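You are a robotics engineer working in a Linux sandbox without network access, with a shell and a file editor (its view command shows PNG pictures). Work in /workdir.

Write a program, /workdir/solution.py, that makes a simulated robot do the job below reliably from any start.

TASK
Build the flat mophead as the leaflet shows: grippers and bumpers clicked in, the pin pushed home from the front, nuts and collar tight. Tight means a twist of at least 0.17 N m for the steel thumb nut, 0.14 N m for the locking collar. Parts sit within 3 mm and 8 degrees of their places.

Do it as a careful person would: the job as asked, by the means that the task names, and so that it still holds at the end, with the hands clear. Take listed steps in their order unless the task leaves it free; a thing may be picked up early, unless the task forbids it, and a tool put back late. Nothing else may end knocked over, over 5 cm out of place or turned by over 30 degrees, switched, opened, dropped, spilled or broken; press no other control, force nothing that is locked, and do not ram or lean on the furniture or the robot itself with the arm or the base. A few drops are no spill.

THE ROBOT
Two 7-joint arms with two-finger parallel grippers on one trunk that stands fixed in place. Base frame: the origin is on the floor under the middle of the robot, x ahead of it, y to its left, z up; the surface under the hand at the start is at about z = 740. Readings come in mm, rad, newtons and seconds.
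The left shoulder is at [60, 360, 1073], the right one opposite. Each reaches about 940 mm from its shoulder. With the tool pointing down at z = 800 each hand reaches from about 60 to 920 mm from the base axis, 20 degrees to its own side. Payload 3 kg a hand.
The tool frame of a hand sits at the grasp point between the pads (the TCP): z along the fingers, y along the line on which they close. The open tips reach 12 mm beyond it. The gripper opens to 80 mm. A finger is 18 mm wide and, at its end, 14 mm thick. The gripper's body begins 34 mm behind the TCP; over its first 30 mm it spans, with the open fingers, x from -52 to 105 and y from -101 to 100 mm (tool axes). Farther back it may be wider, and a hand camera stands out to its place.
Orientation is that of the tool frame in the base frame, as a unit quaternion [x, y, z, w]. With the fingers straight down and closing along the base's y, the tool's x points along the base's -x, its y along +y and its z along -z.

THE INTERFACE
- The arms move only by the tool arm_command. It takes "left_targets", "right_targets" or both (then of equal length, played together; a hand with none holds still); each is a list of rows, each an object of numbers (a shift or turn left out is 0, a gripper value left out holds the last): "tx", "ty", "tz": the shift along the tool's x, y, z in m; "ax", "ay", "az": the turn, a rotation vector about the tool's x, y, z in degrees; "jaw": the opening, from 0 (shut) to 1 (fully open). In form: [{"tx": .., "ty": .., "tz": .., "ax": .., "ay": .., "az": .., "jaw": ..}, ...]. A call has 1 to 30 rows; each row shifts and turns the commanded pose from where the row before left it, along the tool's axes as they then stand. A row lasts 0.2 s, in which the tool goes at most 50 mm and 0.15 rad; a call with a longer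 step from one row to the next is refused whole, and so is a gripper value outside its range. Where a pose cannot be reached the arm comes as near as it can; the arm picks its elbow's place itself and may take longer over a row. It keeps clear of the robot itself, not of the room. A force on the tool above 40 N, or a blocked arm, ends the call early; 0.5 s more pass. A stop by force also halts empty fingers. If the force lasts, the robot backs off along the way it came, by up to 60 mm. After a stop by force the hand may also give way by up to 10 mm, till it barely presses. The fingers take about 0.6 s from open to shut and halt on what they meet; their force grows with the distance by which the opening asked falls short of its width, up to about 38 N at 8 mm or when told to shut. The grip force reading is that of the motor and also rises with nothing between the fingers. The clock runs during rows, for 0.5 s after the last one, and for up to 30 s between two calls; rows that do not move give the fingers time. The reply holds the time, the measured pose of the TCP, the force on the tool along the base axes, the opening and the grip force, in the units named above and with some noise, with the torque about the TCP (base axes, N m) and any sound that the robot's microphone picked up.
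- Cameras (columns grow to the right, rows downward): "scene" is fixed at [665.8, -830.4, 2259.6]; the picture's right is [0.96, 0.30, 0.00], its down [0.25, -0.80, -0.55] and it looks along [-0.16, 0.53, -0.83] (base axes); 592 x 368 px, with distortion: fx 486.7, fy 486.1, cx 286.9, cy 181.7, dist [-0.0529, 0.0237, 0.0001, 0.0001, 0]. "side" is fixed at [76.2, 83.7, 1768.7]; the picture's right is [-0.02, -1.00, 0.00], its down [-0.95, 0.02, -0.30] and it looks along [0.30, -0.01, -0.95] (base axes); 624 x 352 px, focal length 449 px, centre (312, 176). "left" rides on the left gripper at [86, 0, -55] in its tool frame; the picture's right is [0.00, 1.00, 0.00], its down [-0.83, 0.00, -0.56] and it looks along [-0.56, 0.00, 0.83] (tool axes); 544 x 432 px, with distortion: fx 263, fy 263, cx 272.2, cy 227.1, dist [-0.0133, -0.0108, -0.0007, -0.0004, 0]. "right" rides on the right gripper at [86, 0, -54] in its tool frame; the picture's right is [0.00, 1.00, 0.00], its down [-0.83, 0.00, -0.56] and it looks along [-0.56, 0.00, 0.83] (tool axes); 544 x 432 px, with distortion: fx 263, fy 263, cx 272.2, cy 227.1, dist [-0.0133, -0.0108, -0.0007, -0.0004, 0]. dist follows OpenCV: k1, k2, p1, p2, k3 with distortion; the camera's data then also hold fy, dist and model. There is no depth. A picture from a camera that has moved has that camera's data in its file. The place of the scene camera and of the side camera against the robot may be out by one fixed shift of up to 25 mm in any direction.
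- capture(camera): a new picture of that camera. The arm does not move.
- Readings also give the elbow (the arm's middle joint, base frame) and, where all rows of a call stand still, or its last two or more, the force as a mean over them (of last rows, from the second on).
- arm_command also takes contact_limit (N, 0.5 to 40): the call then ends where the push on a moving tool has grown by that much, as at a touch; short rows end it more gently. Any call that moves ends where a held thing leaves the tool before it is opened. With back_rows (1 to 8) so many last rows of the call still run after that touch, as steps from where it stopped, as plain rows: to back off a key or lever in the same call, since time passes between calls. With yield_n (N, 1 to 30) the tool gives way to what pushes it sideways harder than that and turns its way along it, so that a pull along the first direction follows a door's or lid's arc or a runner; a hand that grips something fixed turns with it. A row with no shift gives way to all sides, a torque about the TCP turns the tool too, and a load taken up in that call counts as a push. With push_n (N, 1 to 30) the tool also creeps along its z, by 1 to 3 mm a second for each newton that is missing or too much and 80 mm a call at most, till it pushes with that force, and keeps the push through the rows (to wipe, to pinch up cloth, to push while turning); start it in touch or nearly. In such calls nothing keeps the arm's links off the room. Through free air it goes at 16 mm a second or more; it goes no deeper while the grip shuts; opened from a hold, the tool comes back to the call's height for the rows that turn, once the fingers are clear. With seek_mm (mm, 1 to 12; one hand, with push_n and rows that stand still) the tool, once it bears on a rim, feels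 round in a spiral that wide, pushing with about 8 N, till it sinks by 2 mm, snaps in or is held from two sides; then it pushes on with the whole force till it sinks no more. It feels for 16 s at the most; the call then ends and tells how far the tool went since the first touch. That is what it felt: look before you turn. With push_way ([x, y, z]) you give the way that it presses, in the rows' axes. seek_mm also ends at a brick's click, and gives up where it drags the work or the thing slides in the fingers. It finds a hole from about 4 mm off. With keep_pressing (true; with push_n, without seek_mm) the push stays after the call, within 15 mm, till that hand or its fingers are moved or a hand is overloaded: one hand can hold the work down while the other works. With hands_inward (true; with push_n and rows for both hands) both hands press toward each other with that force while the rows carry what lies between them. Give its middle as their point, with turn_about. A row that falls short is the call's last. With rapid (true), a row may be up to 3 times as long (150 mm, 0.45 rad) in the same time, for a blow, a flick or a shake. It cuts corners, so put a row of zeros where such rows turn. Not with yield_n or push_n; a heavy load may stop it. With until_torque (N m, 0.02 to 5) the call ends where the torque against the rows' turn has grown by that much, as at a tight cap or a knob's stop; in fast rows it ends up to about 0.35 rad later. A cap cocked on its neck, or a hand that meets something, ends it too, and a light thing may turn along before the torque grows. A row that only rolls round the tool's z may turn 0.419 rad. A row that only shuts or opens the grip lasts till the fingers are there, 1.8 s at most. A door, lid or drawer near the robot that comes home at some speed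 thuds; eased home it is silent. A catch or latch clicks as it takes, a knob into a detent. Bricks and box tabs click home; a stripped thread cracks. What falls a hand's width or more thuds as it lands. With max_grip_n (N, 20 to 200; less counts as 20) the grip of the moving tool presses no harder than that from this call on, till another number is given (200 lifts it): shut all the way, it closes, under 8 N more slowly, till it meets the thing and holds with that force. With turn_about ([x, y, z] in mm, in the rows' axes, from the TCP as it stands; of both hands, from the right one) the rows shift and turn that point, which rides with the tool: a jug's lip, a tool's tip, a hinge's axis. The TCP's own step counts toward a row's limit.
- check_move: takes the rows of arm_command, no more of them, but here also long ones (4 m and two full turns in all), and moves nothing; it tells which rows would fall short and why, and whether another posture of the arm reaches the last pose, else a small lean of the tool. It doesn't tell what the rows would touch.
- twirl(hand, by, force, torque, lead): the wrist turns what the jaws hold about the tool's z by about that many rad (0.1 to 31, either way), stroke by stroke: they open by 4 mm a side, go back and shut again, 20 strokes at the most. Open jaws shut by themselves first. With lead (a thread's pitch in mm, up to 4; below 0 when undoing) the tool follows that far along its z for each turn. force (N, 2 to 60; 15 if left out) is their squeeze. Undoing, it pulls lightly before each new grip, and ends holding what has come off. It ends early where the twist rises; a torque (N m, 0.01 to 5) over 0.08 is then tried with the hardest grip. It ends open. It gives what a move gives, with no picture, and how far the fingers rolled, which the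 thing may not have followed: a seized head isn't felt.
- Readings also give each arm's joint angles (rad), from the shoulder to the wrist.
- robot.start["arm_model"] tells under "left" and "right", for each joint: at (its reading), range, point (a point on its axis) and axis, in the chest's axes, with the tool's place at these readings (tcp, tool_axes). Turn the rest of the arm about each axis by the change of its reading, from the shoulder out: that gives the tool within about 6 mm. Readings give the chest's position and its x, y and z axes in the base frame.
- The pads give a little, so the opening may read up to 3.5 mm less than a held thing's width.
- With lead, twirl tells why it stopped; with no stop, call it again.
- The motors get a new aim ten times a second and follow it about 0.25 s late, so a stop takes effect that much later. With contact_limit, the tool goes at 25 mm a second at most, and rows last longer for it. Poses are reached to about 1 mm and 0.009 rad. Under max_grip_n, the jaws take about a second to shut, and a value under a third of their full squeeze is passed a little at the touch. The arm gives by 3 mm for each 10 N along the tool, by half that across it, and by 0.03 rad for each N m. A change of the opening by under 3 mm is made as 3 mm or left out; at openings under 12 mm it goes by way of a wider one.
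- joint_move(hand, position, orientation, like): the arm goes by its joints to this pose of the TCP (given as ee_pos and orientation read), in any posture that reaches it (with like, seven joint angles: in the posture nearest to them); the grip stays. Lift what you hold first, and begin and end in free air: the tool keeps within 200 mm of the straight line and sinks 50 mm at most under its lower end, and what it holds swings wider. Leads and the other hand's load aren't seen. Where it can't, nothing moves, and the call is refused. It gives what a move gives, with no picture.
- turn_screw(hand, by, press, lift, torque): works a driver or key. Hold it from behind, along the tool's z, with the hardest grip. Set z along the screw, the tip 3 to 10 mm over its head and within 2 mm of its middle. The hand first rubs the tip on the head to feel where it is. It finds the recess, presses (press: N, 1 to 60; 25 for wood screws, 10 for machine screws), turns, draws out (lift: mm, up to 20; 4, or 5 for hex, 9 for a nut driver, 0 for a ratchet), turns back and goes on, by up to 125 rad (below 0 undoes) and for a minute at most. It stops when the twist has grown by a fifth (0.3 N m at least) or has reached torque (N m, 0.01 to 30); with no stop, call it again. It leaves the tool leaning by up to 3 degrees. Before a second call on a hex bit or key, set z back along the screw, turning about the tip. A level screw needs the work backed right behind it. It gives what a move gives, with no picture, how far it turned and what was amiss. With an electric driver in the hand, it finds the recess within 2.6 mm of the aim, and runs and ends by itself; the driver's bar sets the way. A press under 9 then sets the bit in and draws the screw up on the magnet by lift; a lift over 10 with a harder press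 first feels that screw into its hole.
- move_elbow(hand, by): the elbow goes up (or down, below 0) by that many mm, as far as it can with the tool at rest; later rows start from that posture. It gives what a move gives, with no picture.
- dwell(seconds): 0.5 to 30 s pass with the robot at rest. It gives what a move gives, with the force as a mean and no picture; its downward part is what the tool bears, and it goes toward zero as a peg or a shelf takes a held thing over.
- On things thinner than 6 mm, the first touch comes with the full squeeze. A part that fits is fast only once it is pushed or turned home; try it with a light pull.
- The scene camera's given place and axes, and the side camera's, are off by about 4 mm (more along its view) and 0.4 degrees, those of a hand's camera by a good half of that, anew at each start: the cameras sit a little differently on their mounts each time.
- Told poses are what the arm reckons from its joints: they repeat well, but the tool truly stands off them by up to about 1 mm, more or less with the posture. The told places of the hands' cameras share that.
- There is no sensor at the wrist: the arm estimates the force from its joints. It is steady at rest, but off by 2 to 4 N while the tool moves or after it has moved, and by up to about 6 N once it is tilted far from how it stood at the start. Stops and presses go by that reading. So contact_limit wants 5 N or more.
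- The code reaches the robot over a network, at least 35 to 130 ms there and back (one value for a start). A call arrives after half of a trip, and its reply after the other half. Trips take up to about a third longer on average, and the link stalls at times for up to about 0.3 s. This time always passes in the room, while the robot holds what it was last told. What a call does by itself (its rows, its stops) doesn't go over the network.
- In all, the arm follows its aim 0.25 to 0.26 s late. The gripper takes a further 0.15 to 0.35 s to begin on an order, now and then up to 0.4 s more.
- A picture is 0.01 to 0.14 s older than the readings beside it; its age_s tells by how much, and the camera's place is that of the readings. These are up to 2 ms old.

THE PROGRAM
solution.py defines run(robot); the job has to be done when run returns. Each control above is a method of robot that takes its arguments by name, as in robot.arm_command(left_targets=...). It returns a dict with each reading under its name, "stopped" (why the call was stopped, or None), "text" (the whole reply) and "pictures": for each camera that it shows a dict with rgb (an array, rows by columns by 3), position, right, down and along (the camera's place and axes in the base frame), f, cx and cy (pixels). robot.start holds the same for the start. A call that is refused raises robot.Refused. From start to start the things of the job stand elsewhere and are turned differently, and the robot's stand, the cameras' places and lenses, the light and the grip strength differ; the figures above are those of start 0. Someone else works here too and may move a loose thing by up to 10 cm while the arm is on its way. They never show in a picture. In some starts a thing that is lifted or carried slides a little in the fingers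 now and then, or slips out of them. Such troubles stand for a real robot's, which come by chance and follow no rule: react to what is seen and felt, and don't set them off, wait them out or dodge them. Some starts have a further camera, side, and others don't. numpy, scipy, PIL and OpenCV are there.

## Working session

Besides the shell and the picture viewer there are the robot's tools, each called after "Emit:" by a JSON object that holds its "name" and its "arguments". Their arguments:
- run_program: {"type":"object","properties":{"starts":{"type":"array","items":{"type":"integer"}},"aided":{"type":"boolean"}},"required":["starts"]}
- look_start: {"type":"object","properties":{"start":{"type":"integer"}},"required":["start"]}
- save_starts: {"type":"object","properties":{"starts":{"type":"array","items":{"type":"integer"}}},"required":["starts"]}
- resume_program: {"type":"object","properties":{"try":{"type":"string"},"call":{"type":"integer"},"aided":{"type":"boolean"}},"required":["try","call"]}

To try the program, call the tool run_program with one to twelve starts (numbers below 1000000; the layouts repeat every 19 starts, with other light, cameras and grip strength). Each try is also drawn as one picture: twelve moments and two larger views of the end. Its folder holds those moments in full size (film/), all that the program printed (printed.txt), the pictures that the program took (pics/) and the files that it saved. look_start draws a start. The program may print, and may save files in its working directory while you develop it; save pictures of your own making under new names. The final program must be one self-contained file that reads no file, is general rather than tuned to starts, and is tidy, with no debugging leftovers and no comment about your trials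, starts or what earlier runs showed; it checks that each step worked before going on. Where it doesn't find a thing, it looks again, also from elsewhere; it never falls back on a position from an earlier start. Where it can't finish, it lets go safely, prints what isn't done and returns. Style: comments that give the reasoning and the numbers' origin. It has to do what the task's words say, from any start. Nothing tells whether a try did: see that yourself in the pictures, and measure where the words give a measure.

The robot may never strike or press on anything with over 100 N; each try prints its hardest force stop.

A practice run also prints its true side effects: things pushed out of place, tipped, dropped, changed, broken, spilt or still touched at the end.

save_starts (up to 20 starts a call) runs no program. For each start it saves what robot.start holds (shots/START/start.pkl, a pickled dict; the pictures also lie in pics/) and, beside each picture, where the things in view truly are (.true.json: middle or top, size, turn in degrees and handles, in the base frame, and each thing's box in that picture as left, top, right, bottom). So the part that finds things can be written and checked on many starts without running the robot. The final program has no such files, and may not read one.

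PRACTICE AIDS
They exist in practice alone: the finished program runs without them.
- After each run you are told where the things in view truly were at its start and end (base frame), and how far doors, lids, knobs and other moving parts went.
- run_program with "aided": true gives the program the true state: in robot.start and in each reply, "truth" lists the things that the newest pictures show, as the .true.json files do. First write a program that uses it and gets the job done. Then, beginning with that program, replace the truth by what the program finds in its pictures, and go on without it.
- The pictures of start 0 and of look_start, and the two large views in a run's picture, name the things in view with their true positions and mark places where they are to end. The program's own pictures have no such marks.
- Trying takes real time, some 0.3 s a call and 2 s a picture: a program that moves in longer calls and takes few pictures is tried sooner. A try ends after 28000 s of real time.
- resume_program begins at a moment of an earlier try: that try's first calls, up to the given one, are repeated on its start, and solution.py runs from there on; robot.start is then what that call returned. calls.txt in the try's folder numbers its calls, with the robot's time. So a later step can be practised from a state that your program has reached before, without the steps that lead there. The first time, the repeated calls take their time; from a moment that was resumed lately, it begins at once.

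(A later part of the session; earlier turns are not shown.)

View /workdir/pics/m1.png

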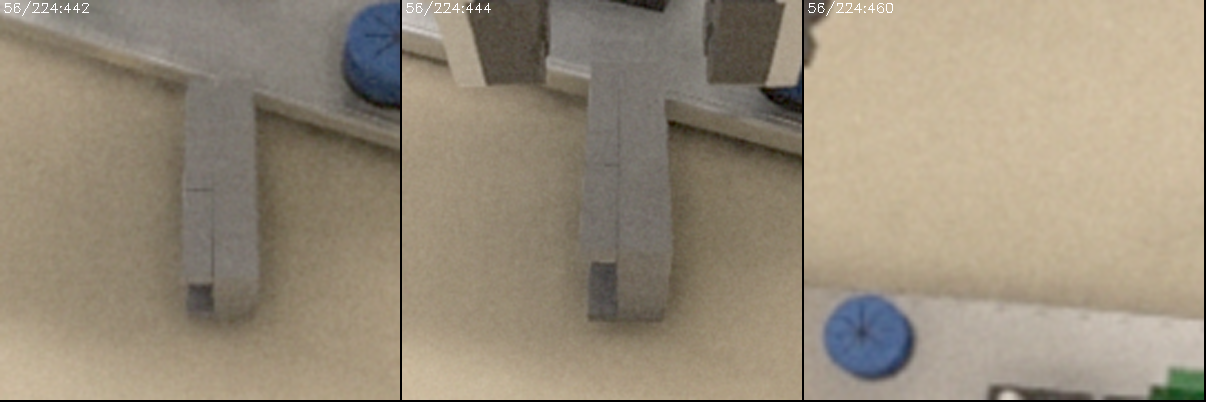

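```bash
cd /workdir; cat src/g_job.py | sed -n 1,330p
```

```text
# ---------------------------------------------------------------------------------------------
# The job
# ---------------------------------------------------------------------------------------------

# The fork and the socket sit with play, so what goes onto them is aimed at them, not at the frame.
BASES = {'socket': ('fork', FORK_SEAT, (3, 3, 1, 1, 0.3, 1)), 'pin': ('fork', FORK_SEAT, (2, 2, 1, 0.3, 0.3, 1)),
         'collar': ('socket', SOCKET_SEAT, (3, 3, 1, 1, 1, 1))}
# The x, y and tilt of the left hand. From these, each spot of the table shows at least twice, past the fingers.
LOOKOUTS = [(440, 370, -20), (440, 250, -32), (440, 125, -20),
            (670, 125, -20), (620, 210, 0), (620, 370, 0), (670, 370, -20)]
TRIES = 8       # for each step


class Job:
    def __init__(self, robot):
        self.link = Link(robot)
        self.arms = [Arm(self.link, name) for name in ('left', 'right')]
        self.bench = Bench()
        self.planner = Planner(self.bench, self.arms)
        self.surveys = 0
        self.pin_is_free = False

    # Getting about and looking round

    def other(self, arm):
        return self.arms[arm is self.arms[0]]

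    def try_routes(self, arm, goal, flipped=False):
        for start, end, joints in itertools.islice(self.planner.routes(arm, goal, flipped), 8):
            arm.go(start)
            if arm.posture(end, joints):
                # A load may have swivelled on the way, and hang lower.
                arm.go(goal, contact_limit=12)
                return True
        return False

    def travel(self, arm, goal, flipped=False):
        if not self.try_routes(arm, goal, flipped):
            self.park(arm)
            if not self.try_routes(arm, goal, flipped):
                raise Trouble(f'there is no clear way for the {arm.name} hand')

    def park(self, arm):
        if norm(arm.pose.to(arm.parked)) > 5 and not self.try_routes(arm, arm.parked):
            # With no way known to be clear, the one that begins high is the safest.
            arm.line(arm.pose.at_height(max(arm.pose.p[2], TABLE + 220)))
            arm.swing(arm.parked)

    def survey(self, leniency=0.0):
        """Each hand looks down on its half of the table from the lookouts; every other time, from beside them."""
        shift = np.array([-30, -45, 0]) * (self.surveys % 2)
        self.surveys += 1
        views = []
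        for arm in self.arms:
            self.park(arm)
        for arm in self.arms:
            arm.jaw(80)
            own = []
            for x, y, tilt in LOOKOUTS + shift:
                arm.swing(downward((x, y * arm.side, arm.parked.p[2]), 0, tilt))
                own.append(arm.look())
            arm.swing(arm.parked)
            if arm.tint is None:
                arm.calibrate(own)
            views += own
        self.bench.survey(views, leniency)

    def refit(self, thing, views):
        """Places a loose part more exactly. From afar, the socket's turn and the clamp's ends are in doubt.
        If it lies flat, the table fixes its height, so that the last view is enough."""
        kind, yaws = thing.kind, {'socket': range(0, 180, 30), 'clamp': (0, 180)}.get(thing.kind, (0,))
        askew = is_askew(kind, thing.pose)
        views = views if askew else views[-1:]
        fits = [fit_widely(views, thing.shape, thing.pose @ level(0, 0, 0, yaw), slack_at_rest(kind, thing.pose, 4, 8),
                           self.bench.hiding(thing)) for yaw in yaws]
        best = max(fits, key=lambda fit: fit.share + 0.03 * (fit is fits[0]))
        # On the frame, chance meets up to 0.6 of the edges of a nut that isn't there.
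        if best.share < (0.6 if kind == 'nut' and len(views) > 1 else 0.42):
            raise Trouble(f'the {PARTS[kind].name} is not where it was')
        if askew and len(views) == 1:
            # One picture misjudges depth, so the part goes along the line of sight to the height that it had.
            seen = best.pose(middle_of(kind))
            sight = seen - views[0].camera.p
            best.pose = best.pose.moved(sight * (thing.middle[2] - seen[2]) / sight[2])
        thing.move(best.pose if kind == 'pin' or askew else best.pose.at_height(thing.pose.p[2]))

    def refit_frame(self, view, others):
        """The frame is loose, and work on it shifts it by a few mm."""
        frame = self.bench.frame

        def fit_from(*shift):
            guess = frame.pose @ level(*shift)
            return fit_shape([view], frame.shape, guess, (3, 3, 1.5, 0.3, 0.3, 1), others, (8, 5, 3, 2))

        fit, enough = fit_from(0, 0, 0), 40     # fewer edge points than that tell nothing, for chance can meet them
        if fit.count < enough:
            return
        if fit.share < 0.6:
            fits = (fit_from(*shift) for shift in mesh((-8, 0, 8), (-8, 0, 8), [0], (-2.5, 0, 2.5)))
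            fit = best_fit(fit for fit in fits if fit.count >= enough)
        if fit.share < 0.5:
            raise Trouble('the frame is not where it was')
        frame.move(level(*fit.pose.p[:2], TABLE, fit.pose.yaw))

    # Taking and leaving

    def approach(self, planning):
        """Plans, looks from high up and from near by, and plans anew till the part lies as the plan has it."""
        def is_near(pose, planned):
            return norm(planned.to(pose)[:3]) < 8 and norm(planned.to(pose)[3:]) < 12

        for _ in range(4):
            plan = planning()
            if plan is None:
                raise Trouble('the part was not found, or no hand can get at it')
            arm, thing = plan.arm, plan.thing
            thing.move(plan.start)
            self.bench.sought.add(thing)
            self.park(self.other(arm))
            self.travel(arm, (plan.start @ plan.grip).raised(115), plan.flipped)
            arm.jaw(plan.width + 12)
            high = arm.look()
            self.bench.check_unmoved(high)
            self.refit(thing, [high])
            if is_near(thing.pose, plan.start):
                arm.go((thing.pose @ plan.grip).raised(45), rest=1)
                near = arm.look()
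                self.refit(thing, [high, near])
                if thing.tipped or thing.kind in self.bench.handled:
                    thing.move(settled(thing.kind, true_way_up([near], thing.kind, thing.pose)))
            if is_near(thing.pose, plan.start):
                return plan
        raise Trouble(f'the {PARTS[thing.kind].name} looks different each time')

    def take(self, plan):
        arm, thing = plan.arm, plan.thing
        grasp = thing.pose @ plan.grip
        # The way down lies in the jaws' plane, which leans only for a part that has tumbled.
        arm.go(grasp.raised(30).moved(-30 * grasp.R[2, 1] * grasp.R[:, 1]), stride=8)
        if arm.feel(grasp, 8, 4):
            if arm.pose.p[2] > grasp.p[2] + 4:
                raise Trouble(f'something is in the way at the {PARTS[thing.kind].name}')
            arm.go(arm.pose.raised(1))
        self.grip(arm, thing, plan.width)

    def drag(self, plan):
        """Draws or rolls a part out of a tight place, under the shut tips."""
        arm, top = plan.arm, plan.thing.pose @ plan.grip
        self.bench.handled.add(plan.thing.kind)
        arm.jaw(0)
        arm.go(top.raised(12))
        if not arm.feel(top.raised(-5)):
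            raise Trouble(f'the tips do not meet the {PARTS[plan.thing.kind].name}')
        arm.line(arm.pose, arm.pose.moved(plan.place.p - plan.start.p), stride=3, push_n=6)
        arm.withdraw()
        self.survey()

    def shut(self, arm, thing, width):
        self.bench.handled.add(thing.kind)
        arm.jaw(0)
        if abs(arm.width - width) > 2.5:
            raise Trouble(f'the jaws shut on {arm.width} mm, not on the {PARTS[thing.kind].name}')

    def grip(self, arm, thing, width):
        """Shuts the jaws, measures the part's pose in them while the table still fixes its height, and lifts it."""
        self.shut(arm, thing, width)
        view = arm.look()
        arm.load, arm.inhand, arm.held_width = thing, self.measure_grip(view, thing), arm.width
        self.bench.loose.remove(thing)
        arm.sighted = self.sight_load(arm, view, arm.inhand)
        arm.go(arm.pose.raised(26), stride=15)      # clear of the socket's stand
        if abs(arm.width - arm.held_width) > 3:
            self.set_down(arm)
            raise Trouble(f'the {PARTS[thing.kind].name} slides down in the fingers')

    def measure_grip(self, view, thing):
        """The pose in the tool's axes of a part that has been gripped, and thereby drawn to the jaws' middle."""
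        pose, slack = thing.pose, slack_at_rest(thing.kind, thing.pose, 2, 3)
        if thing.kind == 'pin':
            # The highlight along its shaft passes for an edge, so the fit is held to the jaws' line.
            pose, slack = Pose(pose.p, rot('z', wrap(view.tool.yaw - pose.yaw, 180)) @ pose.R), (2, 0.1, 1.5, 0, 4, 0.7)
        if not thing.tipped:
            pose = pose.moved(-view.tool.inv(pose.p)[1] * view.tool.R[:, 1])
        return view.tool.inv @ fit_widely([view], thing.shape, pose, slack, self.bench.hiding(thing)).pose

    def sight_load(self, arm, view, inhand):
        """The held part's pose in the tool as one picture gives it. It can slide along the pads and
        swivel between them."""
        shape = [Placed(solid, inhand, True) for solid in arm.load.shape]
        fit = fit_widely([view], shape, view.tool, (3, 0.15, 3, 0.5, 5, 0.5))
        return Fit(view.tool.inv @ fit.pose @ inhand, fit.share, fit.edges)

    def follow_load(self, arm, view):
        """Checks that the part is still held. One picture misjudges depth, so only a plain shift of
        the outline from where it was first seen counts as a slide."""
        name = PARTS[arm.load.kind].name
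        if abs(arm.width - arm.held_width) > 3:
            raise Trouble(f'the {name} has slipped from the fingers')
        now = self.sight_load(arm, view, arm.sighted.pose)
        slide = now.pose @ arm.sighted.pose.inv
        slid = any(np.abs(e.misses(view.tool @ slide) - e.misses(view.tool)).max() > 2.5 for e in now.edges)
        # A like background takes away up to 40 % of the edges; a new pose has to be better proven.
        if now.share < (0.75 if slid else 0.5) * arm.sighted.share:
            raise Trouble(f'the {name} has shifted far in the fingers')
        if slid:
            arm.inhand, arm.sighted = slide @ arm.inhand, now
        return [(arm.load.shape, view.tool @ arm.inhand)]

    def let_go(self, arm, gap=10):
        thing, pose = arm.load, arm.pose @ arm.inhand
        arm.load = None
        arm.jaw(arm.width + gap)
        return thing, pose

    def set_down(self, arm):
        """Puts the load down by feel, however it sits in the jaws."""
        arm.feel(arm.pose.at_height(TABLE), 6, 2.5)
        self.let_go(arm)

    def lay(self, arm, place, gap=10):
        """Sets the load on the table and opens the jaws."""
        self.travel(arm, (place @ arm.inhand.inv).raised(60))
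        self.follow_load(arm, arm.look())
        goal = place @ arm.inhand.inv
        arm.feel(goal.raised(5), 8, 4) or arm.feel(goal.raised(-4))
        if arm.pose.p[2] > goal.p[2] + 7:
            self.bench.fixed.append(clutter(place.p[:2] + mesh((-20, 20), (-20, 20))))
            raise Trouble('the free spot is taken')
        thing, pose = self.let_go(arm, gap)
        thing.move(at_rest(thing.kind, pose.p[:2], place.yaw))
        self.bench.loose.append(thing)
        return thing

    def move_aside(self, plan):
        if not plan.width:
            return self.drag(plan)
        self.take(plan)
        if plan.place is None:
            return self.stand_up(plan.arm)
        self.lay(plan.arm, plan.place)
        plan.arm.withdraw()

    def stand_up(self, arm):
        """Stands a part that had tumbled on the table, and looks for what it may have hidden."""
        if not stands_up(arm.inhand.inv, arm.width, 5):
            arm = self.hand_over(arm)
        self.lay(arm, self.planner.putting_down(arm))
        arm.withdraw()
        self.survey()

    def hand_over(self, giver):
        """Passes the load to the other hand, which takes it by its top, and returns that hand."""
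        taker, thing = self.other(giver), giver.load
        plan = self.planner.meeting(giver, thing.kind, giver.inhand.inv, giver.width)
        if plan is None:
            raise Trouble(f'the other hand has no room to take the {PARTS[thing.kind].name}')
        _, offer, grip, width = plan
        self.travel(giver, offer @ BACK)
        taker.jaw(width + 12)
        self.travel(taker, offer @ giver.inhand @ grip @ BACK)
        try:
            giver.go(offer, rest=1)
            self.follow_load(giver, giver.look())
            grasp = giver.pose @ giver.inhand @ grip
            taker.go(grasp @ Pose((0, 0, -45)), rest=1)
            if taker.feel(grasp, 8, 4):
                raise Trouble(f'the {taker.name} hand does not pass round the {PARTS[thing.kind].name}')
            self.shut(taker, thing, width)
            giver.load, taker.load, taker.inhand, taker.held_width = None, thing, grip.inv, taker.width
        finally:
            empty = giver if taker.load else taker
            empty.jaw(empty.width + 10)
            empty.line(empty.pose @ BACK, stride=10)
            self.park(empty)
        taker.sighted = self.sight_load(taker, taker.look(), taker.inhand)
        return taker

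    # Putting together

    def aim(self, arm, seat, turn=Pose()):
        """Looks, and tells where the tool must be for its load to sit in the seat."""
        view, kind = arm.look(), arm.load.kind
        held = self.follow_load(arm, view)
        self.refit_frame(view, held)
        place = self.bench.frame.pose @ seat
        if kind == 'pin' and not self.bench.socket_stands([view], held):
            raise Trouble('the socket does not stand in the fork')
        if kind in BASES:
            seen = self.seat_by_base(view, kind, seat, held)
            place = level(*seen.p[:2], seen.p[2] if kind == 'pin' else place.p[2], seen.yaw)
        return place @ turn @ arm.inhand.inv

    def seat_by_base(self, view, kind, seat, others=()):
        """Where a seat is, going by the part that carries it."""
        base, base_seat, slack = BASES[kind]
        fit = self.bench.fit_built([view], base, base_seat, slack, others)
        if fit.share < 0.4:
            raise Trouble(f'the {PARTS[base].name} is not in its place')
        return fit.pose @ base_seat.inv @ seat

    def mount(self, plan):
        """Lowers the held part into its seat, pushes it home and lets go."""
        arm, kind, seat, snaps = plan.arm, plan.thing.kind, plan.seat, self.link.snaps
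        part, start = PARTS[kind], seat.raised(THREADS[kind].length if kind in THREADS else 0)
        turn = level(0, 0, 0, plan.place.yaw - (self.bench.frame.pose @ seat).yaw)
        goal = self.bench.frame.pose @ start @ turn @ arm.inhand.inv
        self.travel(arm, goal.raised(part.entry + 45))
        goal = self.aim(arm, start, turn)
        for _ in range(3):
            arm.go(goal.raised(part.entry + 10), rest=1)
            goal = self.aim(arm, start, turn)
            if self.lower(arm, goal, kind):
                break
            arm.feel(arm.pose.at_height(goal.p[2] + part.entry + 10), 10, 4)
        else:
            raise Trouble(f'the {part.name} does not go in')
        self.let_go(arm)
        self.bench.set_built(self.bench.built + [(kind, seat)])
        arm.withdraw()
        if kind in CLICKED and self.link.snaps > snaps:
            self.bench.fast.append(seat)
        else:
            self.inspect(arm, kind, seat, start @ turn)

    def lower(self, arm, goal, kind):
        """Goes down till the part bears, pushes, and tells if it got home. On a rim it feels round for the way in."""
        part, snaps = PARTS[kind], self.link.snaps
```

```bash
cd /workdir; cat src/g_job.py | sed -n 330,610p; cat src/d_arm.py
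```

```text
        def home():
            return self.link.snaps > snaps or arm.pose.p[2] - goal.p[2] < 2.5

        arm.go(goal.raised(part.entry + 3), stride=3)
        if not arm.feel(goal.raised(-4)) and kind == 'collar':
            # It looks the same either way up, but upside down it slides past the start of the thread.
            arm.withdraw()
            arm.inhand = arm.inhand @ over(kind)
            self.hand_over(arm)
            raise Trouble('the collar was upside down')
        if kind in CLICKED or not home():
            # A part that has only caught on a chamfer goes on; a search would then drag the frame about.
            arm.push(part.push)
        if not home():
            arm.push(8, seek_mm=4)
            if kind in CLICKED:
                arm.push(part.push)
        return home()

    def inspect(self, arm, kind, seat, expected):
        """Checks by sight that a part has stayed where it was left."""
        view = arm.look()
        self.refit_frame(view, [])
        slack = (2, 2, 2, 1, 1, 2 * (kind not in ROUND))
        fit = self.bench.fit_built([view], kind, seat, slack, offsets=[seat.inv @ expected])
        if fit.share < 0.3 or norm((self.bench.frame.pose @ expected).to(fit.pose)[:3]) > 5:
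            self.bench.strike_off(seat)
            raise Trouble(f'the {PARTS[kind].name} does not sit in its place')

    def press(self, kind, seat):
        """Clicks in, with the shut tips, a part that was not heard to click in the fingers."""
        plan = self.planner.pressing(kind, seat)
        if plan is None:
            raise Trouble(f'no hand has room to press the {PARTS[kind].name}')
        _, arm, top = plan
        snaps = self.link.snaps
        self.park(self.other(arm))
        self.travel(arm, top.raised(45))
        arm.jaw(0)
        for force in (30, 33, 33):
            arm.go(top.raised(9))
            arm.feel(top.raised(-4))
            arm.push(force)
            if self.link.snaps > snaps:
                break
        else:
            print(f'A {PARTS[kind].name} made no click when pressed; it may have been in already.')
        arm.go(top.raised(50))
        self.bench.fast.append(seat)

    def screw(self, kind, seat):
        """Screws a nut or the collar down in strokes, and tightens it."""
        thread, width = THREADS[kind], PARTS[kind].holds[0][3]
        tcp = (self.bench.frame.pose @ seat).raised(thread.height).p
        plan = self.planner.screwing(kind, tcp)
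        if plan is None:
            raise Trouble(f'no hand has room to turn the {PARTS[kind].name}')
        _, arm, yaw, stroke = plan
        self.park(self.other(arm))
        self.travel(arm, downward(tcp, yaw).raised(50))
        arm.jaw(width + 10)
        view = arm.look()
        self.bench.check_unmoved(view)
        self.refit_frame(view, [])
        heights = [level(0, 0, up) for up in np.linspace(0, thread.length, 3)]
        fit = self.bench.fit_built([view], kind, seat, (2, 2, 1, 0, 0, 0), offsets=heights)
        if fit.share < 0.5:
            raise Trouble(f'the {PARTS[kind].name} is not on its thread')
        ready = downward((*fit.pose.p[:2], tcp[2]), yaw)
        arm.go(ready.raised(25))
        if arm.feel(ready, 8, 4) and arm.pose.p[2] > tcp[2] + 3:
            raise Trouble(f'the fingers do not pass round the {PARTS[kind].name}')

        def twist(angle, torque):
            """One stroke at a time, so that the hand stays where it has room. Tells if the torque was met."""
            reply = self.link.call('twirl', hand=arm.name, by=np.radians(angle), torque=torque, lead=thread.pitch)
            arm.go(ready)
            return 'torque asked' in (reply['stopped'] or '')

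        if not any(twist(stroke, thread.tight) for _ in range(int(2 * 360 * thread.length / thread.pitch / stroke))):
            raise Trouble(f'the {PARTS[kind].name} does not get tight')
        # Half as much again for margin, or as much as the pads can give before they slip.
        twist(30, 1.6 * thread.tight)
        arm.withdraw()
        self.inspect(arm, kind, seat, seat)
        self.bench.fast.append(seat)
        if kind == 'collar':
            self.bench.fast.remove(PIN_SEAT)    # twisting the collar works the pin out a little

    def insert_pin(self, plan):
        arm, helper = plan.arm, self.other(plan.arm)
        self.regrip_pin(plan)
        self.travel(arm, self.bench.frame.pose @ PIN_SEAT @ Pose((-PIN_STANDOFF, 0, 0)) @ arm.inhand.inv, flipped=True)
        goal = self.aim(arm, PIN_SEAT)
        way = (self.bench.frame.pose @ PIN_SEAT).R[:, 0]
        try:
            self.hold_frame(helper)
            self.feed_pin(arm, goal, way)
            self.let_go(arm)
            self.bench.set_built(self.bench.built + [('pin', PIN_SEAT)])
            arm.go(arm.pose.moved(-30 * way), rest=1)
            self.push_pin_home(arm, 0)
        finally:
            helper.line(helper.pose.raised(70))
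            self.park(helper)
            arm.line(arm.pose.moved(-20 * way), stride=10)      # so that the hand can rise past the socket

    def regrip_pin(self, plan):
        """Lays the pin at the planned spot, and takes it again at the slant at which it goes in."""
        arm = plan.arm
        # The jaws open by 2 mm a side only, so that the pin can't roll off while the hand tilts.
        pin = self.lay(arm, plan.place, 4)
        arm.go(arm.pose.raised(2), (pin.pose @ PIN_HOLD).raised(3), rest=1)
        self.refit(pin, [arm.look()])
        grasp = at_rest('pin', pin.pose.p[:2], plan.place.yaw) @ PIN_HOLD
        arm.go(grasp.raised(3))
        if arm.feel(grasp.raised(-4), 5, 1):
            arm.go(arm.pose.raised(1.2), rest=1)
        self.grip(arm, pin, plan.width)

    def feed_pin(self, arm, goal, way):
        """Aims, and feeds the held pin through the fork and the socket till it is all but home."""
        def gap():
            return (goal.p - arm.pose.p) @ way

        def is_in(within):
            """A pin that has slid off the cheek also gets ahead, but off the hole's line."""
            return gap() < within and norm(np.cross(goal.p - arm.pose.p, way)) < 5

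        for _ in range(3):
            for ahead in (50, 41):
                arm.go(goal.moved(-ahead * way), rest=1)
                goal = self.aim(arm, PIN_SEAT)
            arm.go(goal.moved(-36 * way), rest=1)
            arm.feel(goal.moved(2 * way), 6)
            if not is_in(28):
                arm.push(12, way, seek_mm=3)
            if is_in(28):
                # It catches as it enters the rear cheek. The held frame stands 14 N.
                arm.feel(goal.moved(4 * way), PARTS['pin'].push, 1)
            if is_in(8):
                return
            arm.line(arm.pose.moved((gap() - 50) * way), stride=3)
        raise Trouble('the pin does not go in')

    def hold_frame(self, arm):
        """Presses the loose frame to the table, on a rear gripper, turned to keep clear of the other hand."""
        frame = self.bench.frame.pose
        spot = frame((-arm.side * RING_X, RING_Y, PLATE + CLICKED['gripper'] + TIPS))
        top = downward(spot, frame.yaw + 90 - arm.side * 140)
        arm.jaw(0)
        self.travel(arm, top.raised(70))
        arm.go(top.raised(6))
        arm.feel(top.raised(-4))
        arm.push(30, keep_pressing=True)

    def push_pin_home(self, arm, least):
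        """With the hand in front of the pin: pushes it in with the shut tips, so many times at least
        and till it is seen to be home. A picture places its head to about 1.5 mm."""
        for pushes in range(4):
            view = arm.look()
            self.refit_frame(view, [])
            home, fit = self.seat_by_base(view, 'pin', PIN_SEAT), self.bench.fit_pin([view])
            if fit.share < 0.4:
                raise Trouble('the pin is not in the fork')
            out = -home.to(fit.pose)[0]
            if out < 2.5 and pushes >= least:
                self.bench.fast.append(PIN_SEAT)
                return
            # At this slant the tips' front edge lies 15 mm ahead of the TCP and 3.7 mm under it.
            touch = level(*home.p, home.yaw) @ downward((-PIN_HEAD - 15, 0, 3.7), 180, PIN_TILT)
            way, back = home.R[:, 0], arm.pose
            arm.jaw(0)
            arm.go(touch.moved(-(out + 6) * way), rest=1)
            arm.feel(touch.moved(1.5 * way), 6 + out, 1)
            arm.go(back, rest=1)
            arm.jaw(30)
        raise Trouble('the pin is not home')

    def return_to_pin(self):
        before = self.bench.frame.pose @ PIN_SEAT @ Pose((-35, 0, 0)) @ PIN_HOLD
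        best = cheapest((self.planner.cost(arm, before, 30, [self.bench.frame], (0, 50), True), arm)
                        for arm in self.arms)
        if best is None:
            raise Trouble('no hand gets in front of the pin')
        arm = best[1]
        self.park(self.other(arm))
        arm.jaw(30)
        self.travel(arm, before.moved(before.R[:, 2] * (-30, -30, 0)), flipped=True)
        arm.go(before, rest=1)
        self.push_pin_home(arm, 1)

    # The steps, and what is done when one goes wrong

    def free_pin(self):
        if self.planner.freeing_pin():
            self.move_aside(self.approach(self.planner.freeing_pin))
        self.pin_is_free = True

    def fit_part(self, kind):
        """Puts one more part of a kind on the frame, after any moves that it takes to get at it."""
        moved = []
        self.bench.expect(kind)
        while len(moved) < 6:
            plan = self.approach(lambda: self.planner.next_move(kind, moved) or self.planner.dragging())
            if plan.seat is not None:
                self.take(plan)
                return self.insert_pin(plan) if kind == 'pin' else self.mount(plan)
            self.move_aside(plan)
            moved.append(plan.thing)
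        raise Trouble(f'no hand can get at the {PARTS[kind].name}')

    def to_do(self):
        """The steps that remain, in the leaflet's order, each with its name."""
        if not self.pin_is_free:
            yield 'making room for the pin', self.free_pin
        for kind, part in PARTS.items():
            seats = [seat for built, seat in self.bench.built if built == kind]
            names = [f'{part.name} {k + 1}' if len(part.seats) > 1 else f'the {part.name}'
                     for k in range(len(part.seats))]
            for name, seat in zip(names, seats):
                if seat in self.bench.fast:
                    continue
                if kind in CLICKED:
                    yield f'clicking in {name}', functools.partial(self.press, kind, seat)
                elif kind in THREADS:
                    yield f'tightening {name}', functools.partial(self.screw, kind, seat)
                elif kind == 'pin':
                    yield 'pushing the pin home', self.return_to_pin
            for name in names[len(seats):]:
                yield f'fitting {name}', functools.partial(self.fit_part, kind)

    def stand_clear(self, anywhere=False):
        """Lays what is held at a free place, or just where it is, and takes the hands away."""
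        for arm in sorted(self.arms, key=lambda arm: arm.pose.p[2]):
            if arm.load and arm.width > 8:
                if not anywhere:
                    arm.feel(arm.pose.at_height(max(arm.pose.p[2], TABLE + 110)), 15, 5)
                    self.travel(arm, (self.planner.putting_down(arm) @ arm.inhand.inv).raised(60))
                self.set_down(arm)
            arm.load = None
            if arm.pose.p[2] < TABLE + 160:
                arm.jaw(arm.width + 6)
                arm.line(arm.pose.raised(50))
            self.park(arm)

    def work(self):
        """Does step after step. After a trouble it clears the hands, looks round anew and sees what remains."""
        troubles, in_doubt = Counter(), True
        while True:
            name, step = next(self.to_do(), (None, None))
            if step is None or troubles[name] == TRIES:
                return
            try:
                if in_doubt:
                    self.stand_clear(anywhere=troubles[name] > 3)
                    self.survey(0.04 * np.clip(troubles[name] - 1, 0, 4))
                else:
                    step()
                    self.bench.handled.clear()
                in_doubt = False
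            except MISHAPS as trouble:
                print(f'Trouble in {name}: {trouble}.')
                troubles[name] += 1
                in_doubt = True


def run(robot):
    job = Job(robot)
    job.work()
    for anywhere in (False, True):
        try:
            job.stand_clear(anywhere)
            break
        except MISHAPS as trouble:
            print(f'The hands are not clear: {trouble}.')
    undone = [name for name, _ in job.to_do()]
    print(f"Not done: {', '.join(undone)}." if undone else 'The mophead is built.')


# ---------------------------------------------------------------------------------------------
# Moving
# ---------------------------------------------------------------------------------------------

class Trouble(Exception):
    """A step did not go as it should; it may be tried again."""


class Refusal(Trouble):
    """The robot would not make a move."""


# Beside the troubles that are foreseen, a picture with nothing to measure in it makes the numerics fail.
MISHAPS = (Trouble, ValueError, IndexError, cv2.error)


class Link:
    """The robot, with its latest readings."""

    def __init__(self, robot):
        self.robot, self.readings = robot, robot.start
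        self.snaps = 0      # how many parts were heard to click in, and not to pop out again

    def call(self, control, **arguments):
        try:
            reply = getattr(self.robot, control)(**arguments)
        except self.robot.Refused as refusal:
            raise Refusal(f'{control} was refused: {refusal}') from None
        if 'left_ee_pos' in reply:
            self.readings = reply
        sounds = ' '.join(line for line in reply['text'].split('\n') if 'heard' in line)
        self.snaps += ('snap' in sounds or 'click' in sounds) - ('pop' in sounds)
        return reply


def as_row(step):
    return dict(zip(('tx', 'ty', 'tz', 'ax', 'ay', 'az'), map(float, np.r_[step[:3] / 1000, step[3:]])))


STILL = {'tx': 0.0}


class Arm:
    def __init__(self, link, name):
        self.link, self.name = link, name
        self.side = 1 if name == 'left' else -1
        start = link.robot.start
        model = start['arm_model'][name]
        chest = Pose(start['chest position'], np.array(start['chest axes']).T)
        self.zero, self.limits = np.array(model['at']), np.array(model['range'])
        self.pivots, self.axes = chest(model['point']), np.array(model['axis']) @ chest.R.T
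        self.tool_at_zero = chest @ Pose(model['tcp'], Rotation.from_matrix(np.array(model['tool_axes']).T).as_matrix())
        self.parked = downward((440, 370 * self.side, 1035), 0, -20)
        self.fix, self.tint, self.mounts = Pose(), None, []
        # The thing in the jaws, its pose in the tool's axes, its width and how it was first seen there.
        self.load = self.inhand = self.held_width = self.sighted = None

    def read(self, what):
        return self.link.readings[f'{self.name}_{what}']

    @property
    def pose(self):
        return Pose(self.read('ee_pos'), Rotation.from_quat(self.read('orientation')).as_matrix())

    @property
    def joints(self):
        return np.array(self.read('joint angles'), float)

    @property
    def width(self):
        return float(self.read('grip_width'))

    @property
    def force(self):
        return np.array(self.read('ft_force'), float)

    def forward(self, joints):
        """The tool's pose at these joint angles (rad), and a point on each joint's axis, and the axes."""
        chain, pivots, axes = Pose(), [], []
        for pivot, axis, angle in zip(self.pivots, self.axes, joints - self.zero):
            pivots.append(chain(pivot))
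            axes.append(chain.R @ axis)
            turn = cv2.Rodrigues(axis * angle)[0]
            chain = chain @ Pose(pivot - turn @ pivot, turn)
        return chain @ self.tool_at_zero, np.array(pivots), np.array(axes)

    def solve(self, pose, near=None, flipped=False):
        """Joint angles that reach the pose well within their ranges, or None.

        From a posture near, they are those at which a straight move ends, for which the arm takes the
        least steps of its joints. Else the third joint is held at 0. The elbow then stands straight
        over the line from shoulder to wrist, farthest from walls, table and other arm.
        flipped asks for the posture in which the forearm is rolled over.
        """
        free, stride = list(range(7)), 0.15
        if near is None:
            out = pose.p - 200 * pose.R[:, 2] - self.pivots[0]
            bearing = np.arctan2(out[1], out[0])
            middle = self.limits[6].mean()
            roll = wrap(self.side * (np.radians(pose.yaw) - bearing) - middle, 2 * np.pi) + middle
            near = [-self.side * bearing, 0.4, 0] + ([2.2, -1.9, 0.6, -0.5] if flipped else [2.0, 0, 0.8, roll])
            free, stride = [0, 1, 3, 4, 5, 6], 0.5
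        joints = np.array(near, float)
        for _ in range(20):
            tool, pivots, axes = self.forward(joints)
            error = np.r_[pose.p - tool.p, cv2.Rodrigues(pose.R @ tool.R.T)[0].ravel()]
            if norm(error[:3]) < 0.2 and norm(error[3:]) < 0.002:
                return joints if self.leeway(joints) > 0 else None
            jacobian = np.vstack([np.cross(axes, tool.p - pivots).T, axes.T])
            step = np.linalg.lstsq(jacobian[:, free], error, rcond=1e-7)[0]
            joints[free] += step * min(1.0, stride / np.abs(step).max())
        return None

    def leeway(self, joints):
        """The least room that a joint has (rad). Under 0.7 rad the elbow is all but straight."""
        ends = np.minimum(joints - self.limits[:, 0], self.limits[:, 1] - joints)
        return min(ends.min() - 0.04, joints[3] - 0.7)

    def move(self, control, **arguments):
        reply = self.link.call(control, **arguments)
        if self.load and 'left the tool' in (reply['stopped'] or ''):
            lost, self.load = self.load, None
            raise Trouble(f'the {PARTS[lost.kind].name} has slipped from the fingers')
        return reply

    def rows(self, rows, **options):
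        for first in range(0, len(rows), 30):
            reply = self.move('arm_command', **{f'{self.name}_targets': rows[first:first + 30]}, **options)
            if reply['stopped']:
                break
        return reply

    def line(self, *goals, stride=40.0, rest=0, **options):
        """Goes straight through the goals, stride mm a row at most, and then rests for some rows."""
        rows, here = [], self.pose
        for goal in goals:
            whole = here.to(goal)
            count = int(max(1, np.ceil(norm(whole[:3]) / stride), np.ceil(norm(whole[3:]) / 7)))
            way = [here.nudged(whole * k / count) for k in range(count + 1)]
            rows += [as_row(a.to(b)) for a, b in zip(way, way[1:])]
            here = goal
        return self.rows(rows + [STILL] * rest, **options)

    def arrived(self, reply, goal):
        if reply['stopped'] or norm(self.pose.p - goal.p) > 8:
            raise Trouble(f"the {self.name} hand was held up: {reply['stopped'] or 'out of reach'}")

    def go(self, *goals, **options):
        """A move through free air. Rows count from the commanded pose, which the tool may not have had."""
        if max(np.abs(self.pose.to(goal)).max() for goal in goals) > 0.4:
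            reply = self.line(*goals, **options)
            if not reply['stopped'] and norm(self.pose.p - goals[-1].p) > 3:
                reply = self.line(goals[-1], **options)
            self.arrived(reply, goals[-1])

    def feel(self, goal, limit=5, stride=1.5):
        """Goes slowly till it touches something, and tells if it did."""
        return bool(self.line(goal, stride=stride, contact_limit=limit)['stopped'])

    def withdraw(self):
        """Lifts the open fingers off a part; slowly, for a fast move strays by more than their gap."""
        self.go(self.pose.raised(50), stride=10, rest=1)

    def push(self, force, way=(0, 0, -1), **options):
        """Presses along a direction of the base frame."""
        way = self.pose.R.T @ way
        # The push overshoots by up to as much as it is raised, so a hard one is built up in stages.
        for share in (1 / 3, 2 / 3) if force > 20 else ():
            self.rows([STILL] * 4, push_n=force * share, push_way=way.tolist())
        reply = self.rows([STILL] * 8, push_n=force, push_way=way.tolist(), **options)
        if not options and not reply['stopped']:
            # A plain push leaves the commanded pose ahead of the tool, by what the arm has given.
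            self.rows([as_row(np.r_[-force * way * (0.15, 0.15, 0.3), 0, 0, 0])])

    def posture(self, pose, joints=None):
        """Goes by the joints, into the given posture or else any. Tells if the robot found a way."""
        like = {} if joints is None else {'like': joints.tolist()}
        try:
            reply = self.move('joint_move', hand=self.name, position=pose.p.tolist(),
                              orientation=Rotation.from_matrix(pose.R).as_quat().tolist(), **like)
        except Refusal:
            return False
        self.arrived(reply, pose)
        return True

    def swing(self, pose):
        """Goes by the joints from one place high over the table to another."""
        if norm(self.pose.to(pose)) > 5 and not (self.posture(pose, self.solve(pose)) or self.posture(pose)):
            raise Trouble(f'the {self.name} arm finds no way')

    def jaw(self, width):
        if abs(width - self.width) > 1:
            self.rows([{'jaw': float(np.clip(width / 80, 0, 1))}])

    def view_of(self, picture):
        view = View(picture, self.fix, self.tint)
        # The camera's pose is told in finer steps than the tool's, so the tool is placed from it.
        self.mounts.append(view.told.inv @ self.pose)
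        turn = Rotation.from_matrix([mount.R for mount in self.mounts]).mean().as_matrix()
        view.tool = view.told @ Pose(np.median([mount.p for mount in self.mounts], axis=0), turn)
        view.hand = [(fingers(self.width), view.tool, 1.5)]
        return view

    def calibrate(self, views):
        """Learns the camera's place on its mount and its colour cast from views over the table."""
        fixes = sorted((camera_fix(view, self.width) for view in views), key=lambda fix: -fix[1])[:3]
        self.fix = Pose(np.median([fix.p for fix, _ in fixes], axis=0), fixes[0][0].R)
        top = mesh(np.arange(460, 700, 8), np.arange(-380, 400, 8), [TABLE])
        colours = [view.sample('log', view.project(top[view.shows(top)])[None])[0] for view in views]
        self.tint = np.median(np.vstack(colours), 0)
        for view in views:
            view.camera, view.tint = view.told @ self.fix, self.tint

    def look(self):
        return self.view_of(self.link.call('capture', camera=self.name)['pictures'][self.name])
```

```bash
cd /workdir; grep -n -i "clamp" src/*.py | cut -c1-220; grep -n "def tipped_grips" -B2 -A40 src/f_plan.py | head -5; grep -n "^def \|    def " src/f_plan.py
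```

```text
src/a_geo.py:256:CLAMP_HOLE = 12.5           # from the clamp's middle
src/a_geo.py:272:    'clamp': [Box((-26.3, 26.3), (-14.35, 14.35), (0, 16.8)), Hole('z', (CLAMP_HOLE, 0), 3.75, (6, 16.8))],
src/a_geo.py:287:              'clamp': (8.4, [Groove((-26, 26), (s * 10.5, s * 10.5), (0, 0)) for s in SIDES]),
src/a_geo.py:308:    'clamp': Part('clamp', 15, 33.5, 8, [level(s * (STUD_X - CLAMP_HOLE), 0, 17.5, 90 - 90 * s) for s in SIDES],
src/a_geo.py:326:           'clamp': [pinch for x in (0, 16, -16)
src/c_find.py:161:    return [(Pose(), [0] if kind in ROUND else every(10, 360 if kind == 'clamp' else 180))]
src/c_find.py:165:GUESSES = {'gripper': 1, 'nut': 1, 'collar': 1, 'bumper': 2, 'fork': 3, 'clamp': 6, 'socket': 6, 'pin': 6}
src/c_find.py:202:    """Nuts and clamps are told from other grey things by a dark bore: 1 if it shows, 0 if not."""
src/c_find.py:203:    if kind not in ('nut', 'clamp'):
src/c_find.py:237:            'clamp': [('x', 0, 360), ('x', 180, 180), ('x', 90, 180), ('y', 90, 180), ('y', 15, 360), ('y', -15, 360)]}
src/e_bench.py:35:         ('red', ['collar', 'pin'], 80), ('grey', ['clamp', 'nut'], 100))
src/e_bench.py:38:PROOF = {'clamp': (0.65, 0.6, 0.5), 'nut': (0.6, 0.2, 0.6), 'pin': (0.52, 0.25, 0), 'other': (0.5, 0.55, 0)}
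src/e_bench.py:174:        # By their edges alone, the stand and the rest pass for a clamp or a nut.
src/e_bench.py:175:        holders = self.holders * (kind in ('clamp', 'nut'))
src/e_bench.py:205:            if thing.kind in ('nut', 'clamp', 'pin') or seen.mean() < 0.7 or far:
src/f_plan.py:87:    step = 15 if kind in ROUND else 360 if kind in ('clamp', 'pin') else 180
src/f_plan.py:180:        yaws = (180,) if kind == 'pin' else (0, 90, 180, 270) if kind == 'clamp' else (0,) if kind in ROUND else (0, 90)
src/g_job.py:71:        """Places a loose part more exactly. From afar, the socket's turn and the clamp's ends are in doubt.
src/g_job.py:73:        kind, yaws = thing.kind, {'socket': range(0, 180, 30), 'clamp': (0, 180)}.get(thing.kind, (0,))
19:def plain_grip(kind, hold, tilt):
27:def grip_of(thing, hold, tilt):
34:def any_grips(kind):
45:def stands_up(grip, width, room):
51:def hand_solid(width):
57:def hands_gap(between, widths):
70:def second_grips(kind, grip, width):
81:def at_rest(kind, spot, yaw):
85:def copies(kind, pose):
91:def cheapest(options):
97:    def __init__(self, bench, arms):
100:    def cost(self, arm, tool, width, skip=(), lifts=(0, 50, 115), flipped=False):
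112:    def strain(self, arm, tools, flipped=False):
123:    def pickings(self, thing, arms, holds, tilts):
130:    def transfer(self, thing, goals, holds, tilts=(0, -12, 12, -22, 22), arms=None):
146:    def mounting(self, thing):
153:    def pinning(self, thing):
156:        def regrip(arm, place, laying=None):
177:    def handy_places(self, thing, arms, away=None):
189:    def relay(self, thing, away=None):
193:    def righting(self, thing):
219:    def dragging(self):
239:    def meeting(self, giver, kind, grip, width):
252:    def next_move(self, kind, moved):
272:    def freeing_pin(self):
281:    def putting_down(self, arm):
295:    def pressing(self, kind, seat):
308:    def screwing(self, kind, tcp):
319:    def clear_way(self, arm, first, last):
339:    def routes(self, arm, goal, flipped=False):
```

```bash
cd /workdir; sed -n 250,360p src/a_geo.py; sed -n 190,238p src/f_plan.py
```

```text
CORNERS = tuple(itertools.product(SIDES, SIDES))
PLATE = 10.0                # the frame's thickness
BLOCK_TOP = 24.0            # the top of the blocks that carry the studs
STUD_X, STUD_TOP = 64.0, 51.0
RING_X, RING_Y, RING_TOP = 124.0, 24.0, 14.0
PEG_X, PEG_Y, PEG_TOP = 176.0, 26.0, 17.0
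CLAMP_HOLE = 12.5           # from the clamp's middle
CHEEK, FORK_TOP, FORK_FLOOR, FORK_HOLE = 14.4, 44.8, 18.5, 34.0
PIN_HEAD, PIN_SHAFT = 17.3, 32.2    # the pin's origin is on its axis, under the head; x to the tip

SHAPES = {
    'frame': [Box((-190, 190), (-45, 45), (0, PLATE), drawn=False)]
    + [Box((s * 42.15, s * 77.85), (-9.85, 9.85), (PLATE, BLOCK_TOP - 0.1), 'black') for s in SIDES]
    + [Round('z', (s * STUD_X, 0), 3, (BLOCK_TOP - 0.1, STUD_TOP), drawn=False) for s in SIDES]
    + [Round('z', (s * RING_X, t * RING_Y), 14.4, (PLATE, RING_TOP), 'black', bore=10.65) for s, t in CORNERS]
    + [Box((s * 22.6, s * 37.85), (t * 5.6, t * 9.9), (PLATE, BLOCK_TOP - 0.1), 'black') for s, t in CORNERS]
    + [Round('z', (s * PEG_X, t * PEG_Y), 4, (PLATE, PEG_TOP), drawn=False) for s, t in CORNERS],
    'gripper': [Round('z', (0, 0), 14.3, (5.5, 14.2), 'blue'), Round('z', (0, 0), 10, (0, 5.5), 'blue', drawn=False)],
    'bumper': [Box((-13.85, 13.85), (-46.8, 46.8), (0.4, 14.9), 'yellow')],
    'fork': [Box((-21.65, 21.65), (-14.2, 14.2), (0.3, 17), 'green'), Round('x', (0, 8.9), 4.8, (-37.1, 37.1), 'green')]
    + [Box((-13.8, 13.8), (s * 7.5, s * CHEEK), (17, FORK_TOP - 0.2), 'green') for s in SIDES]
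    + [Hole('y', (0, FORK_HOLE), 4.5, (s * 7.5, s * CHEEK)) for s in SIDES],
    'clamp': [Box((-26.3, 26.3), (-14.35, 14.35), (0, 16.8)), Hole('z', (CLAMP_HOLE, 0), 3.75, (6, 16.8))],
    'nut': [Round('z', (0, 0), 12, (4, 13.9)), Round('z', (0, 0), 7.2, (0, 4)), Hole('z', (0, 0), 3.25, (0, 13.9))],
    'socket': [Box((-11.8, 11.8), (-6.85, 6.85), (0, 33.3), 'black'), Hole('y', (0, 15.4), 4.35, (-6.85, 6.85)),
               Round('z', (0, 0), 15.7, (33.3, 77.8), 'black'), Round('z', (0, 0), 13.9, (77.8, 95), 'black')],
    'pin': [Round('x', (0, 0), 7.2, (-PIN_HEAD, 0), 'red'), Round('x', (0, 0), 3.95, (0, PIN_SHAFT - 0.5))],
    'collar': [Round('z', (0, 0), 19.65, (0.2, 21.7), 'red', bore=15.2)],
    # An A3 board that leans back by 27 degrees on a prop; its origin is under the middle of its foot.
    'leaflet': [Placed(Box((-210, 210), (0, 4), (0, 297)), Pose(R=rot('x', -27)), False),
                Box((-210, 210), (10, 193), (0, 5), drawn=False)],
}

# By its outline, each of these parts looks much the same when turned over about a certain height.
# What tells it then is the end of the stem, the peg holes, the channel or the hub.
UNDERSIDES = {'gripper': (9.85, [Hole('z', (0, 0), 10.2, (0, 7))]),
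              'bumper': (7.65, [Hole('z', (0, s * PEG_Y), 4, (0.4, 7)) for s in SIDES]),
              'clamp': (8.4, [Groove((-26, 26), (s * 10.5, s * 10.5), (0, 0)) for s in SIDES]),
              'nut': (8.95, [Round('z', (0, 0), 7.2, (0, 4))])}


@functools.cache
def middle_of(kind):
    points = skin(SHAPES[kind], Pose(), 5)[0]
    return (points.min(0) + points.max(0)) / 2


# height: of the TCP over the part's base (the pin's axis); it keeps the tips 2 to 3 mm off what lies below.
# entry: how deep the part goes in. push: in N; a click takes up to 22. seats: its places in the frame's axes.
# holds: the hand's yaw and place on the part, and the width that the jaws then read; the best comes first.
# The order of the parts is the leaflet's.
Part = namedtuple('Part', 'name height entry push seats holds')
PARTS = {
    'gripper': Part('cloth gripper', 18, 4, 26, [level(s * RING_X, t * RING_Y, PLATE) for s, t in CORNERS],
                    [(0, 0, 0, 27.5)]),
    'bumper': Part('bumper', 15, 7, 26, [level(s * PEG_X, 0, PLATE) for s in SIDES],
                   [(90, 0, y, 27.4) for y in (0, 16, -16, 36, -36)]),
    'fork': Part('fork', 39, 14, 8, [level(0, 0, PLATE)], [(0, 0, 0, 28.7), (90, 0, 11, 27.5), (90, 0, -11, 27.5)]),
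    'clamp': Part('clamp', 15, 33.5, 8, [level(s * (STUD_X - CLAMP_HOLE), 0, 17.5, 90 - 90 * s) for s in SIDES],
                  [(yaw, x, 0, 28.5) for x in (0, 14, -14) for yaw in (0, 180)]
                  + [(yaw, 0, 0, 52.4) for yaw in (90, 270)]),
    'nut': Part('thumb nut', 15.5, 10.5, 8, [level(s * STUD_X, 0, 34.5) for s in SIDES], [(0, 0, 0, 23.8)]),
    'socket': Part('socket', 72, 26.5, 8, [level(0, 0, PLATE + FORK_FLOOR)],
                   [(yaw, 0, 0, 31.7) for yaw in range(0, 180, 30)]),
    'pin': Part('pin', 6.7, PIN_SHAFT, 13, [level(0, -CHEEK, PLATE + FORK_HOLE, 90)],
                [(180, 0, 0, 13.5), (0, 0, 0, 13.5)]),
    'collar': Part('collar', 19, 9.5, 8, [level(0, 0, 106)], [(0, 0, 0, 38.9)]),
}
FORK_SEAT, SOCKET_SEAT, PIN_SEAT = (PARTS[kind].seats[0] for kind in ('fork', 'socket', 'pin'))
# Where a part can be pinched however it lies: a pose whose y is the line on which the jaws close, and their width.
FLAT = rot('x', 90)
PINCHES = {'gripper': [(level(0, 0, 9), 27.5), (Pose((0, 0, 7), FLAT), 13.5)],
           'nut': [(level(0, 0, 9), 23.8), (Pose((0, 0, 7), FLAT), 13.4)],
           'collar': [(level(0, 0, 11), 38.9)],
           'bumper': [pinch for y in (0, 20, 38)
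                      for pinch in ((level(0, y, 7.6, 90), 27.4), (Pose((0, y, 7.6), FLAT), 14))],
           'clamp': [pinch for x in (0, 16, -16)
                     for pinch in ((level(x, 0, 8.4), 28.5), (Pose((x, 0, 8.4), FLAT), 16.3))]
           + [(level(0, 0, 8.4, 90), 52.4)],
           'fork': [(level(0, 0, 33), 28.7), (level(0, 0, 9), 28.4), (level(0, 11, 33, 90), 29)],
           'socket': [(level(0, 0, z, yaw), 31.7) for z in (58, 42, 72) for yaw in range(0, 180, 15)]
           + [(level(0, 0, 20), 13.2), (level(0, 0, 20, 90), 23.2)]}
CLICKED = {'gripper': 14.2, 'bumper': 14.9}     # the parts that click in, and their heights

# length: how far the part is screwed down. height: of the TCP over its final base, such that the pads
# have it all the way. tight: the task's least twist in N m.
Thread = namedtuple('Thread', 'pitch length height tight')
THREADS = {'nut': Thread(1.0, 6.0, 17, 0.17), 'collar': Thread(3.0, 8.5, 20, 0.14)}


def fingers(width):
    """The fingers at an opening, in tool axes: the pad with its holder, and the stem above."""
    return [Box(x, (s * (width / 2 + lo), s * (width / 2 + hi)), z)
            for s in SIDES for x, lo, hi, z in (((-9, 9), 0, 14.5, (-6, 10.5)), ((-10.5, 10.5), 9, 21, (-18, -4)),
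                                                ((-10.5, 10.5), 12, 27, (-40, -18)))]


def hand(width):
    """Fingers, body, the box at its back and the camera with its strut, as they show in the pictures."""
    return fingers(width) + [Box((-21, 21), (-101, 101), (-50, -34)), Box((-32, 32), (-103, 103), (-110, -44)),
                             Box((-52, -31), (-18, 18), (-82, -36)), Box((72, 106), (-46, 46), (-88, -44)),
                             Box((30, 75), (-20, 20), (-100, -66))]


def lowest(tool, boxes):
    return min(tool(box.corners)[:, 2].min() for box in boxes)


BODY = hand(0)[6:]
HAND_CORNERS = np.vstack([box.corners for box in hand(80)])
TIPS = 12.4     # how far the shut tips reach beyond the TCP
        goals = [(None, place) for place in itertools.islice(self.handy_places(thing, self.arms, away), 8)]
        return self.transfer(thing, goals, PARTS[thing.kind].holds, (0, -12, 12, -22, 22, -35))

    def righting(self, thing):
        """A way to take a part that has tumbled, such that the same hand can stand it up, or else the other one."""
        ways, best = [], None
        for (price, grip, width), pose in itertools.product(any_grips(thing.kind), copies(thing.kind, thing.pose)):
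            # The hand comes from within 50 degrees of plumb, and its jaws close all but level.
            _, roll, pitch = np.abs(np.degrees(np.arcsin(np.clip(pose.R[2] @ grip.R, -1, 1))))
            from_above = pitch > 40 and pose.R[2] @ grip.R[:, 2] < 0
            if from_above and roll < 22 and lowest(pose @ grip, fingers(width + 12)) > TABLE + 3.5:
                direct = stands_up(grip, width, 10)
                ways.append((price + (90 - pitch) / 4 + roll / 2 + 40 * (not direct), pose, grip, width, direct))
        # Clutter close by may be no more than the part's shadow; at a price, the hand may feel if that is so.
        shade = self.bench.clutter_at(thing.middle)
        skips = [([thing], 0)] + [([thing] + shade, 60)] * bool(shade)
        for price, pose, grip, width, direct in sorted(ways, key=lambda way: way[0]):
            if best and best.cost < price + 12:
                break
            for (skip, risk), arm, flipped in itertools.product(skips, self.arms, (False, True)):
                bound = best.cost if best else np.inf
                if price + risk + 15 * flipped < bound and (direct or second_grips(thing.kind, grip, width)):
                    cost = price + risk + 15 * flipped + self.cost(arm, pose @ grip, width + 12, skip, flipped=flipped)
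                    if cost < bound - 3 and not direct:
                        cost += (self.meeting(arm, thing.kind, grip, width) or [np.inf])[0] / 2
                    if cost < bound - 3:
                        best = Plan(cost, thing, arm, pose, grip, width, None, None, flipped)
        return best

    def dragging(self):
        """A way to draw a part that has tumbled from where no fingers get round it, by 25 mm toward the most room."""
        plans = []
        for thing in (thing for thing in self.bench.loose if thing.tipped):
            others = np.vstack([other.cloud for other in self.bench.things if other is not thing])
            others = others[np.linalg.norm(others - thing.middle, axis=1) < 150]
            outline = Box(*zip(*np.percentile(thing.pose.inv(thing.cloud), (0, 100), axis=0)))
            top = thing.cloud[np.linalg.norm((thing.cloud - thing.middle)[:, :2], axis=1) < 16, 2].max()
            for yaw in range(0, 360, 30):
                shift = rot('z', yaw) @ (0, 25, 0)
                room = sum(outline.distance(thing.pose.inv(others - share * shift)).min(initial=30)
                           for share in (0.3, 1))
                # The tips' long side lies along the way, so that a part that rolls stays under them.
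                for arm, turn in itertools.product(self.arms, (0, 180)):
                    tool = downward((*thing.middle[:2], top + TIPS), yaw + turn)
                    cost = max(self.cost(arm, pose, 12, [thing]) for pose in (tool, tool.moved(shift))) / 5 - room
                    grip = thing.pose.inv @ tool
                    plans.append(Plan(cost, thing, arm, thing.pose, grip, 0, None, thing.pose.moved(shift)))
        return cheapest(plans)
```

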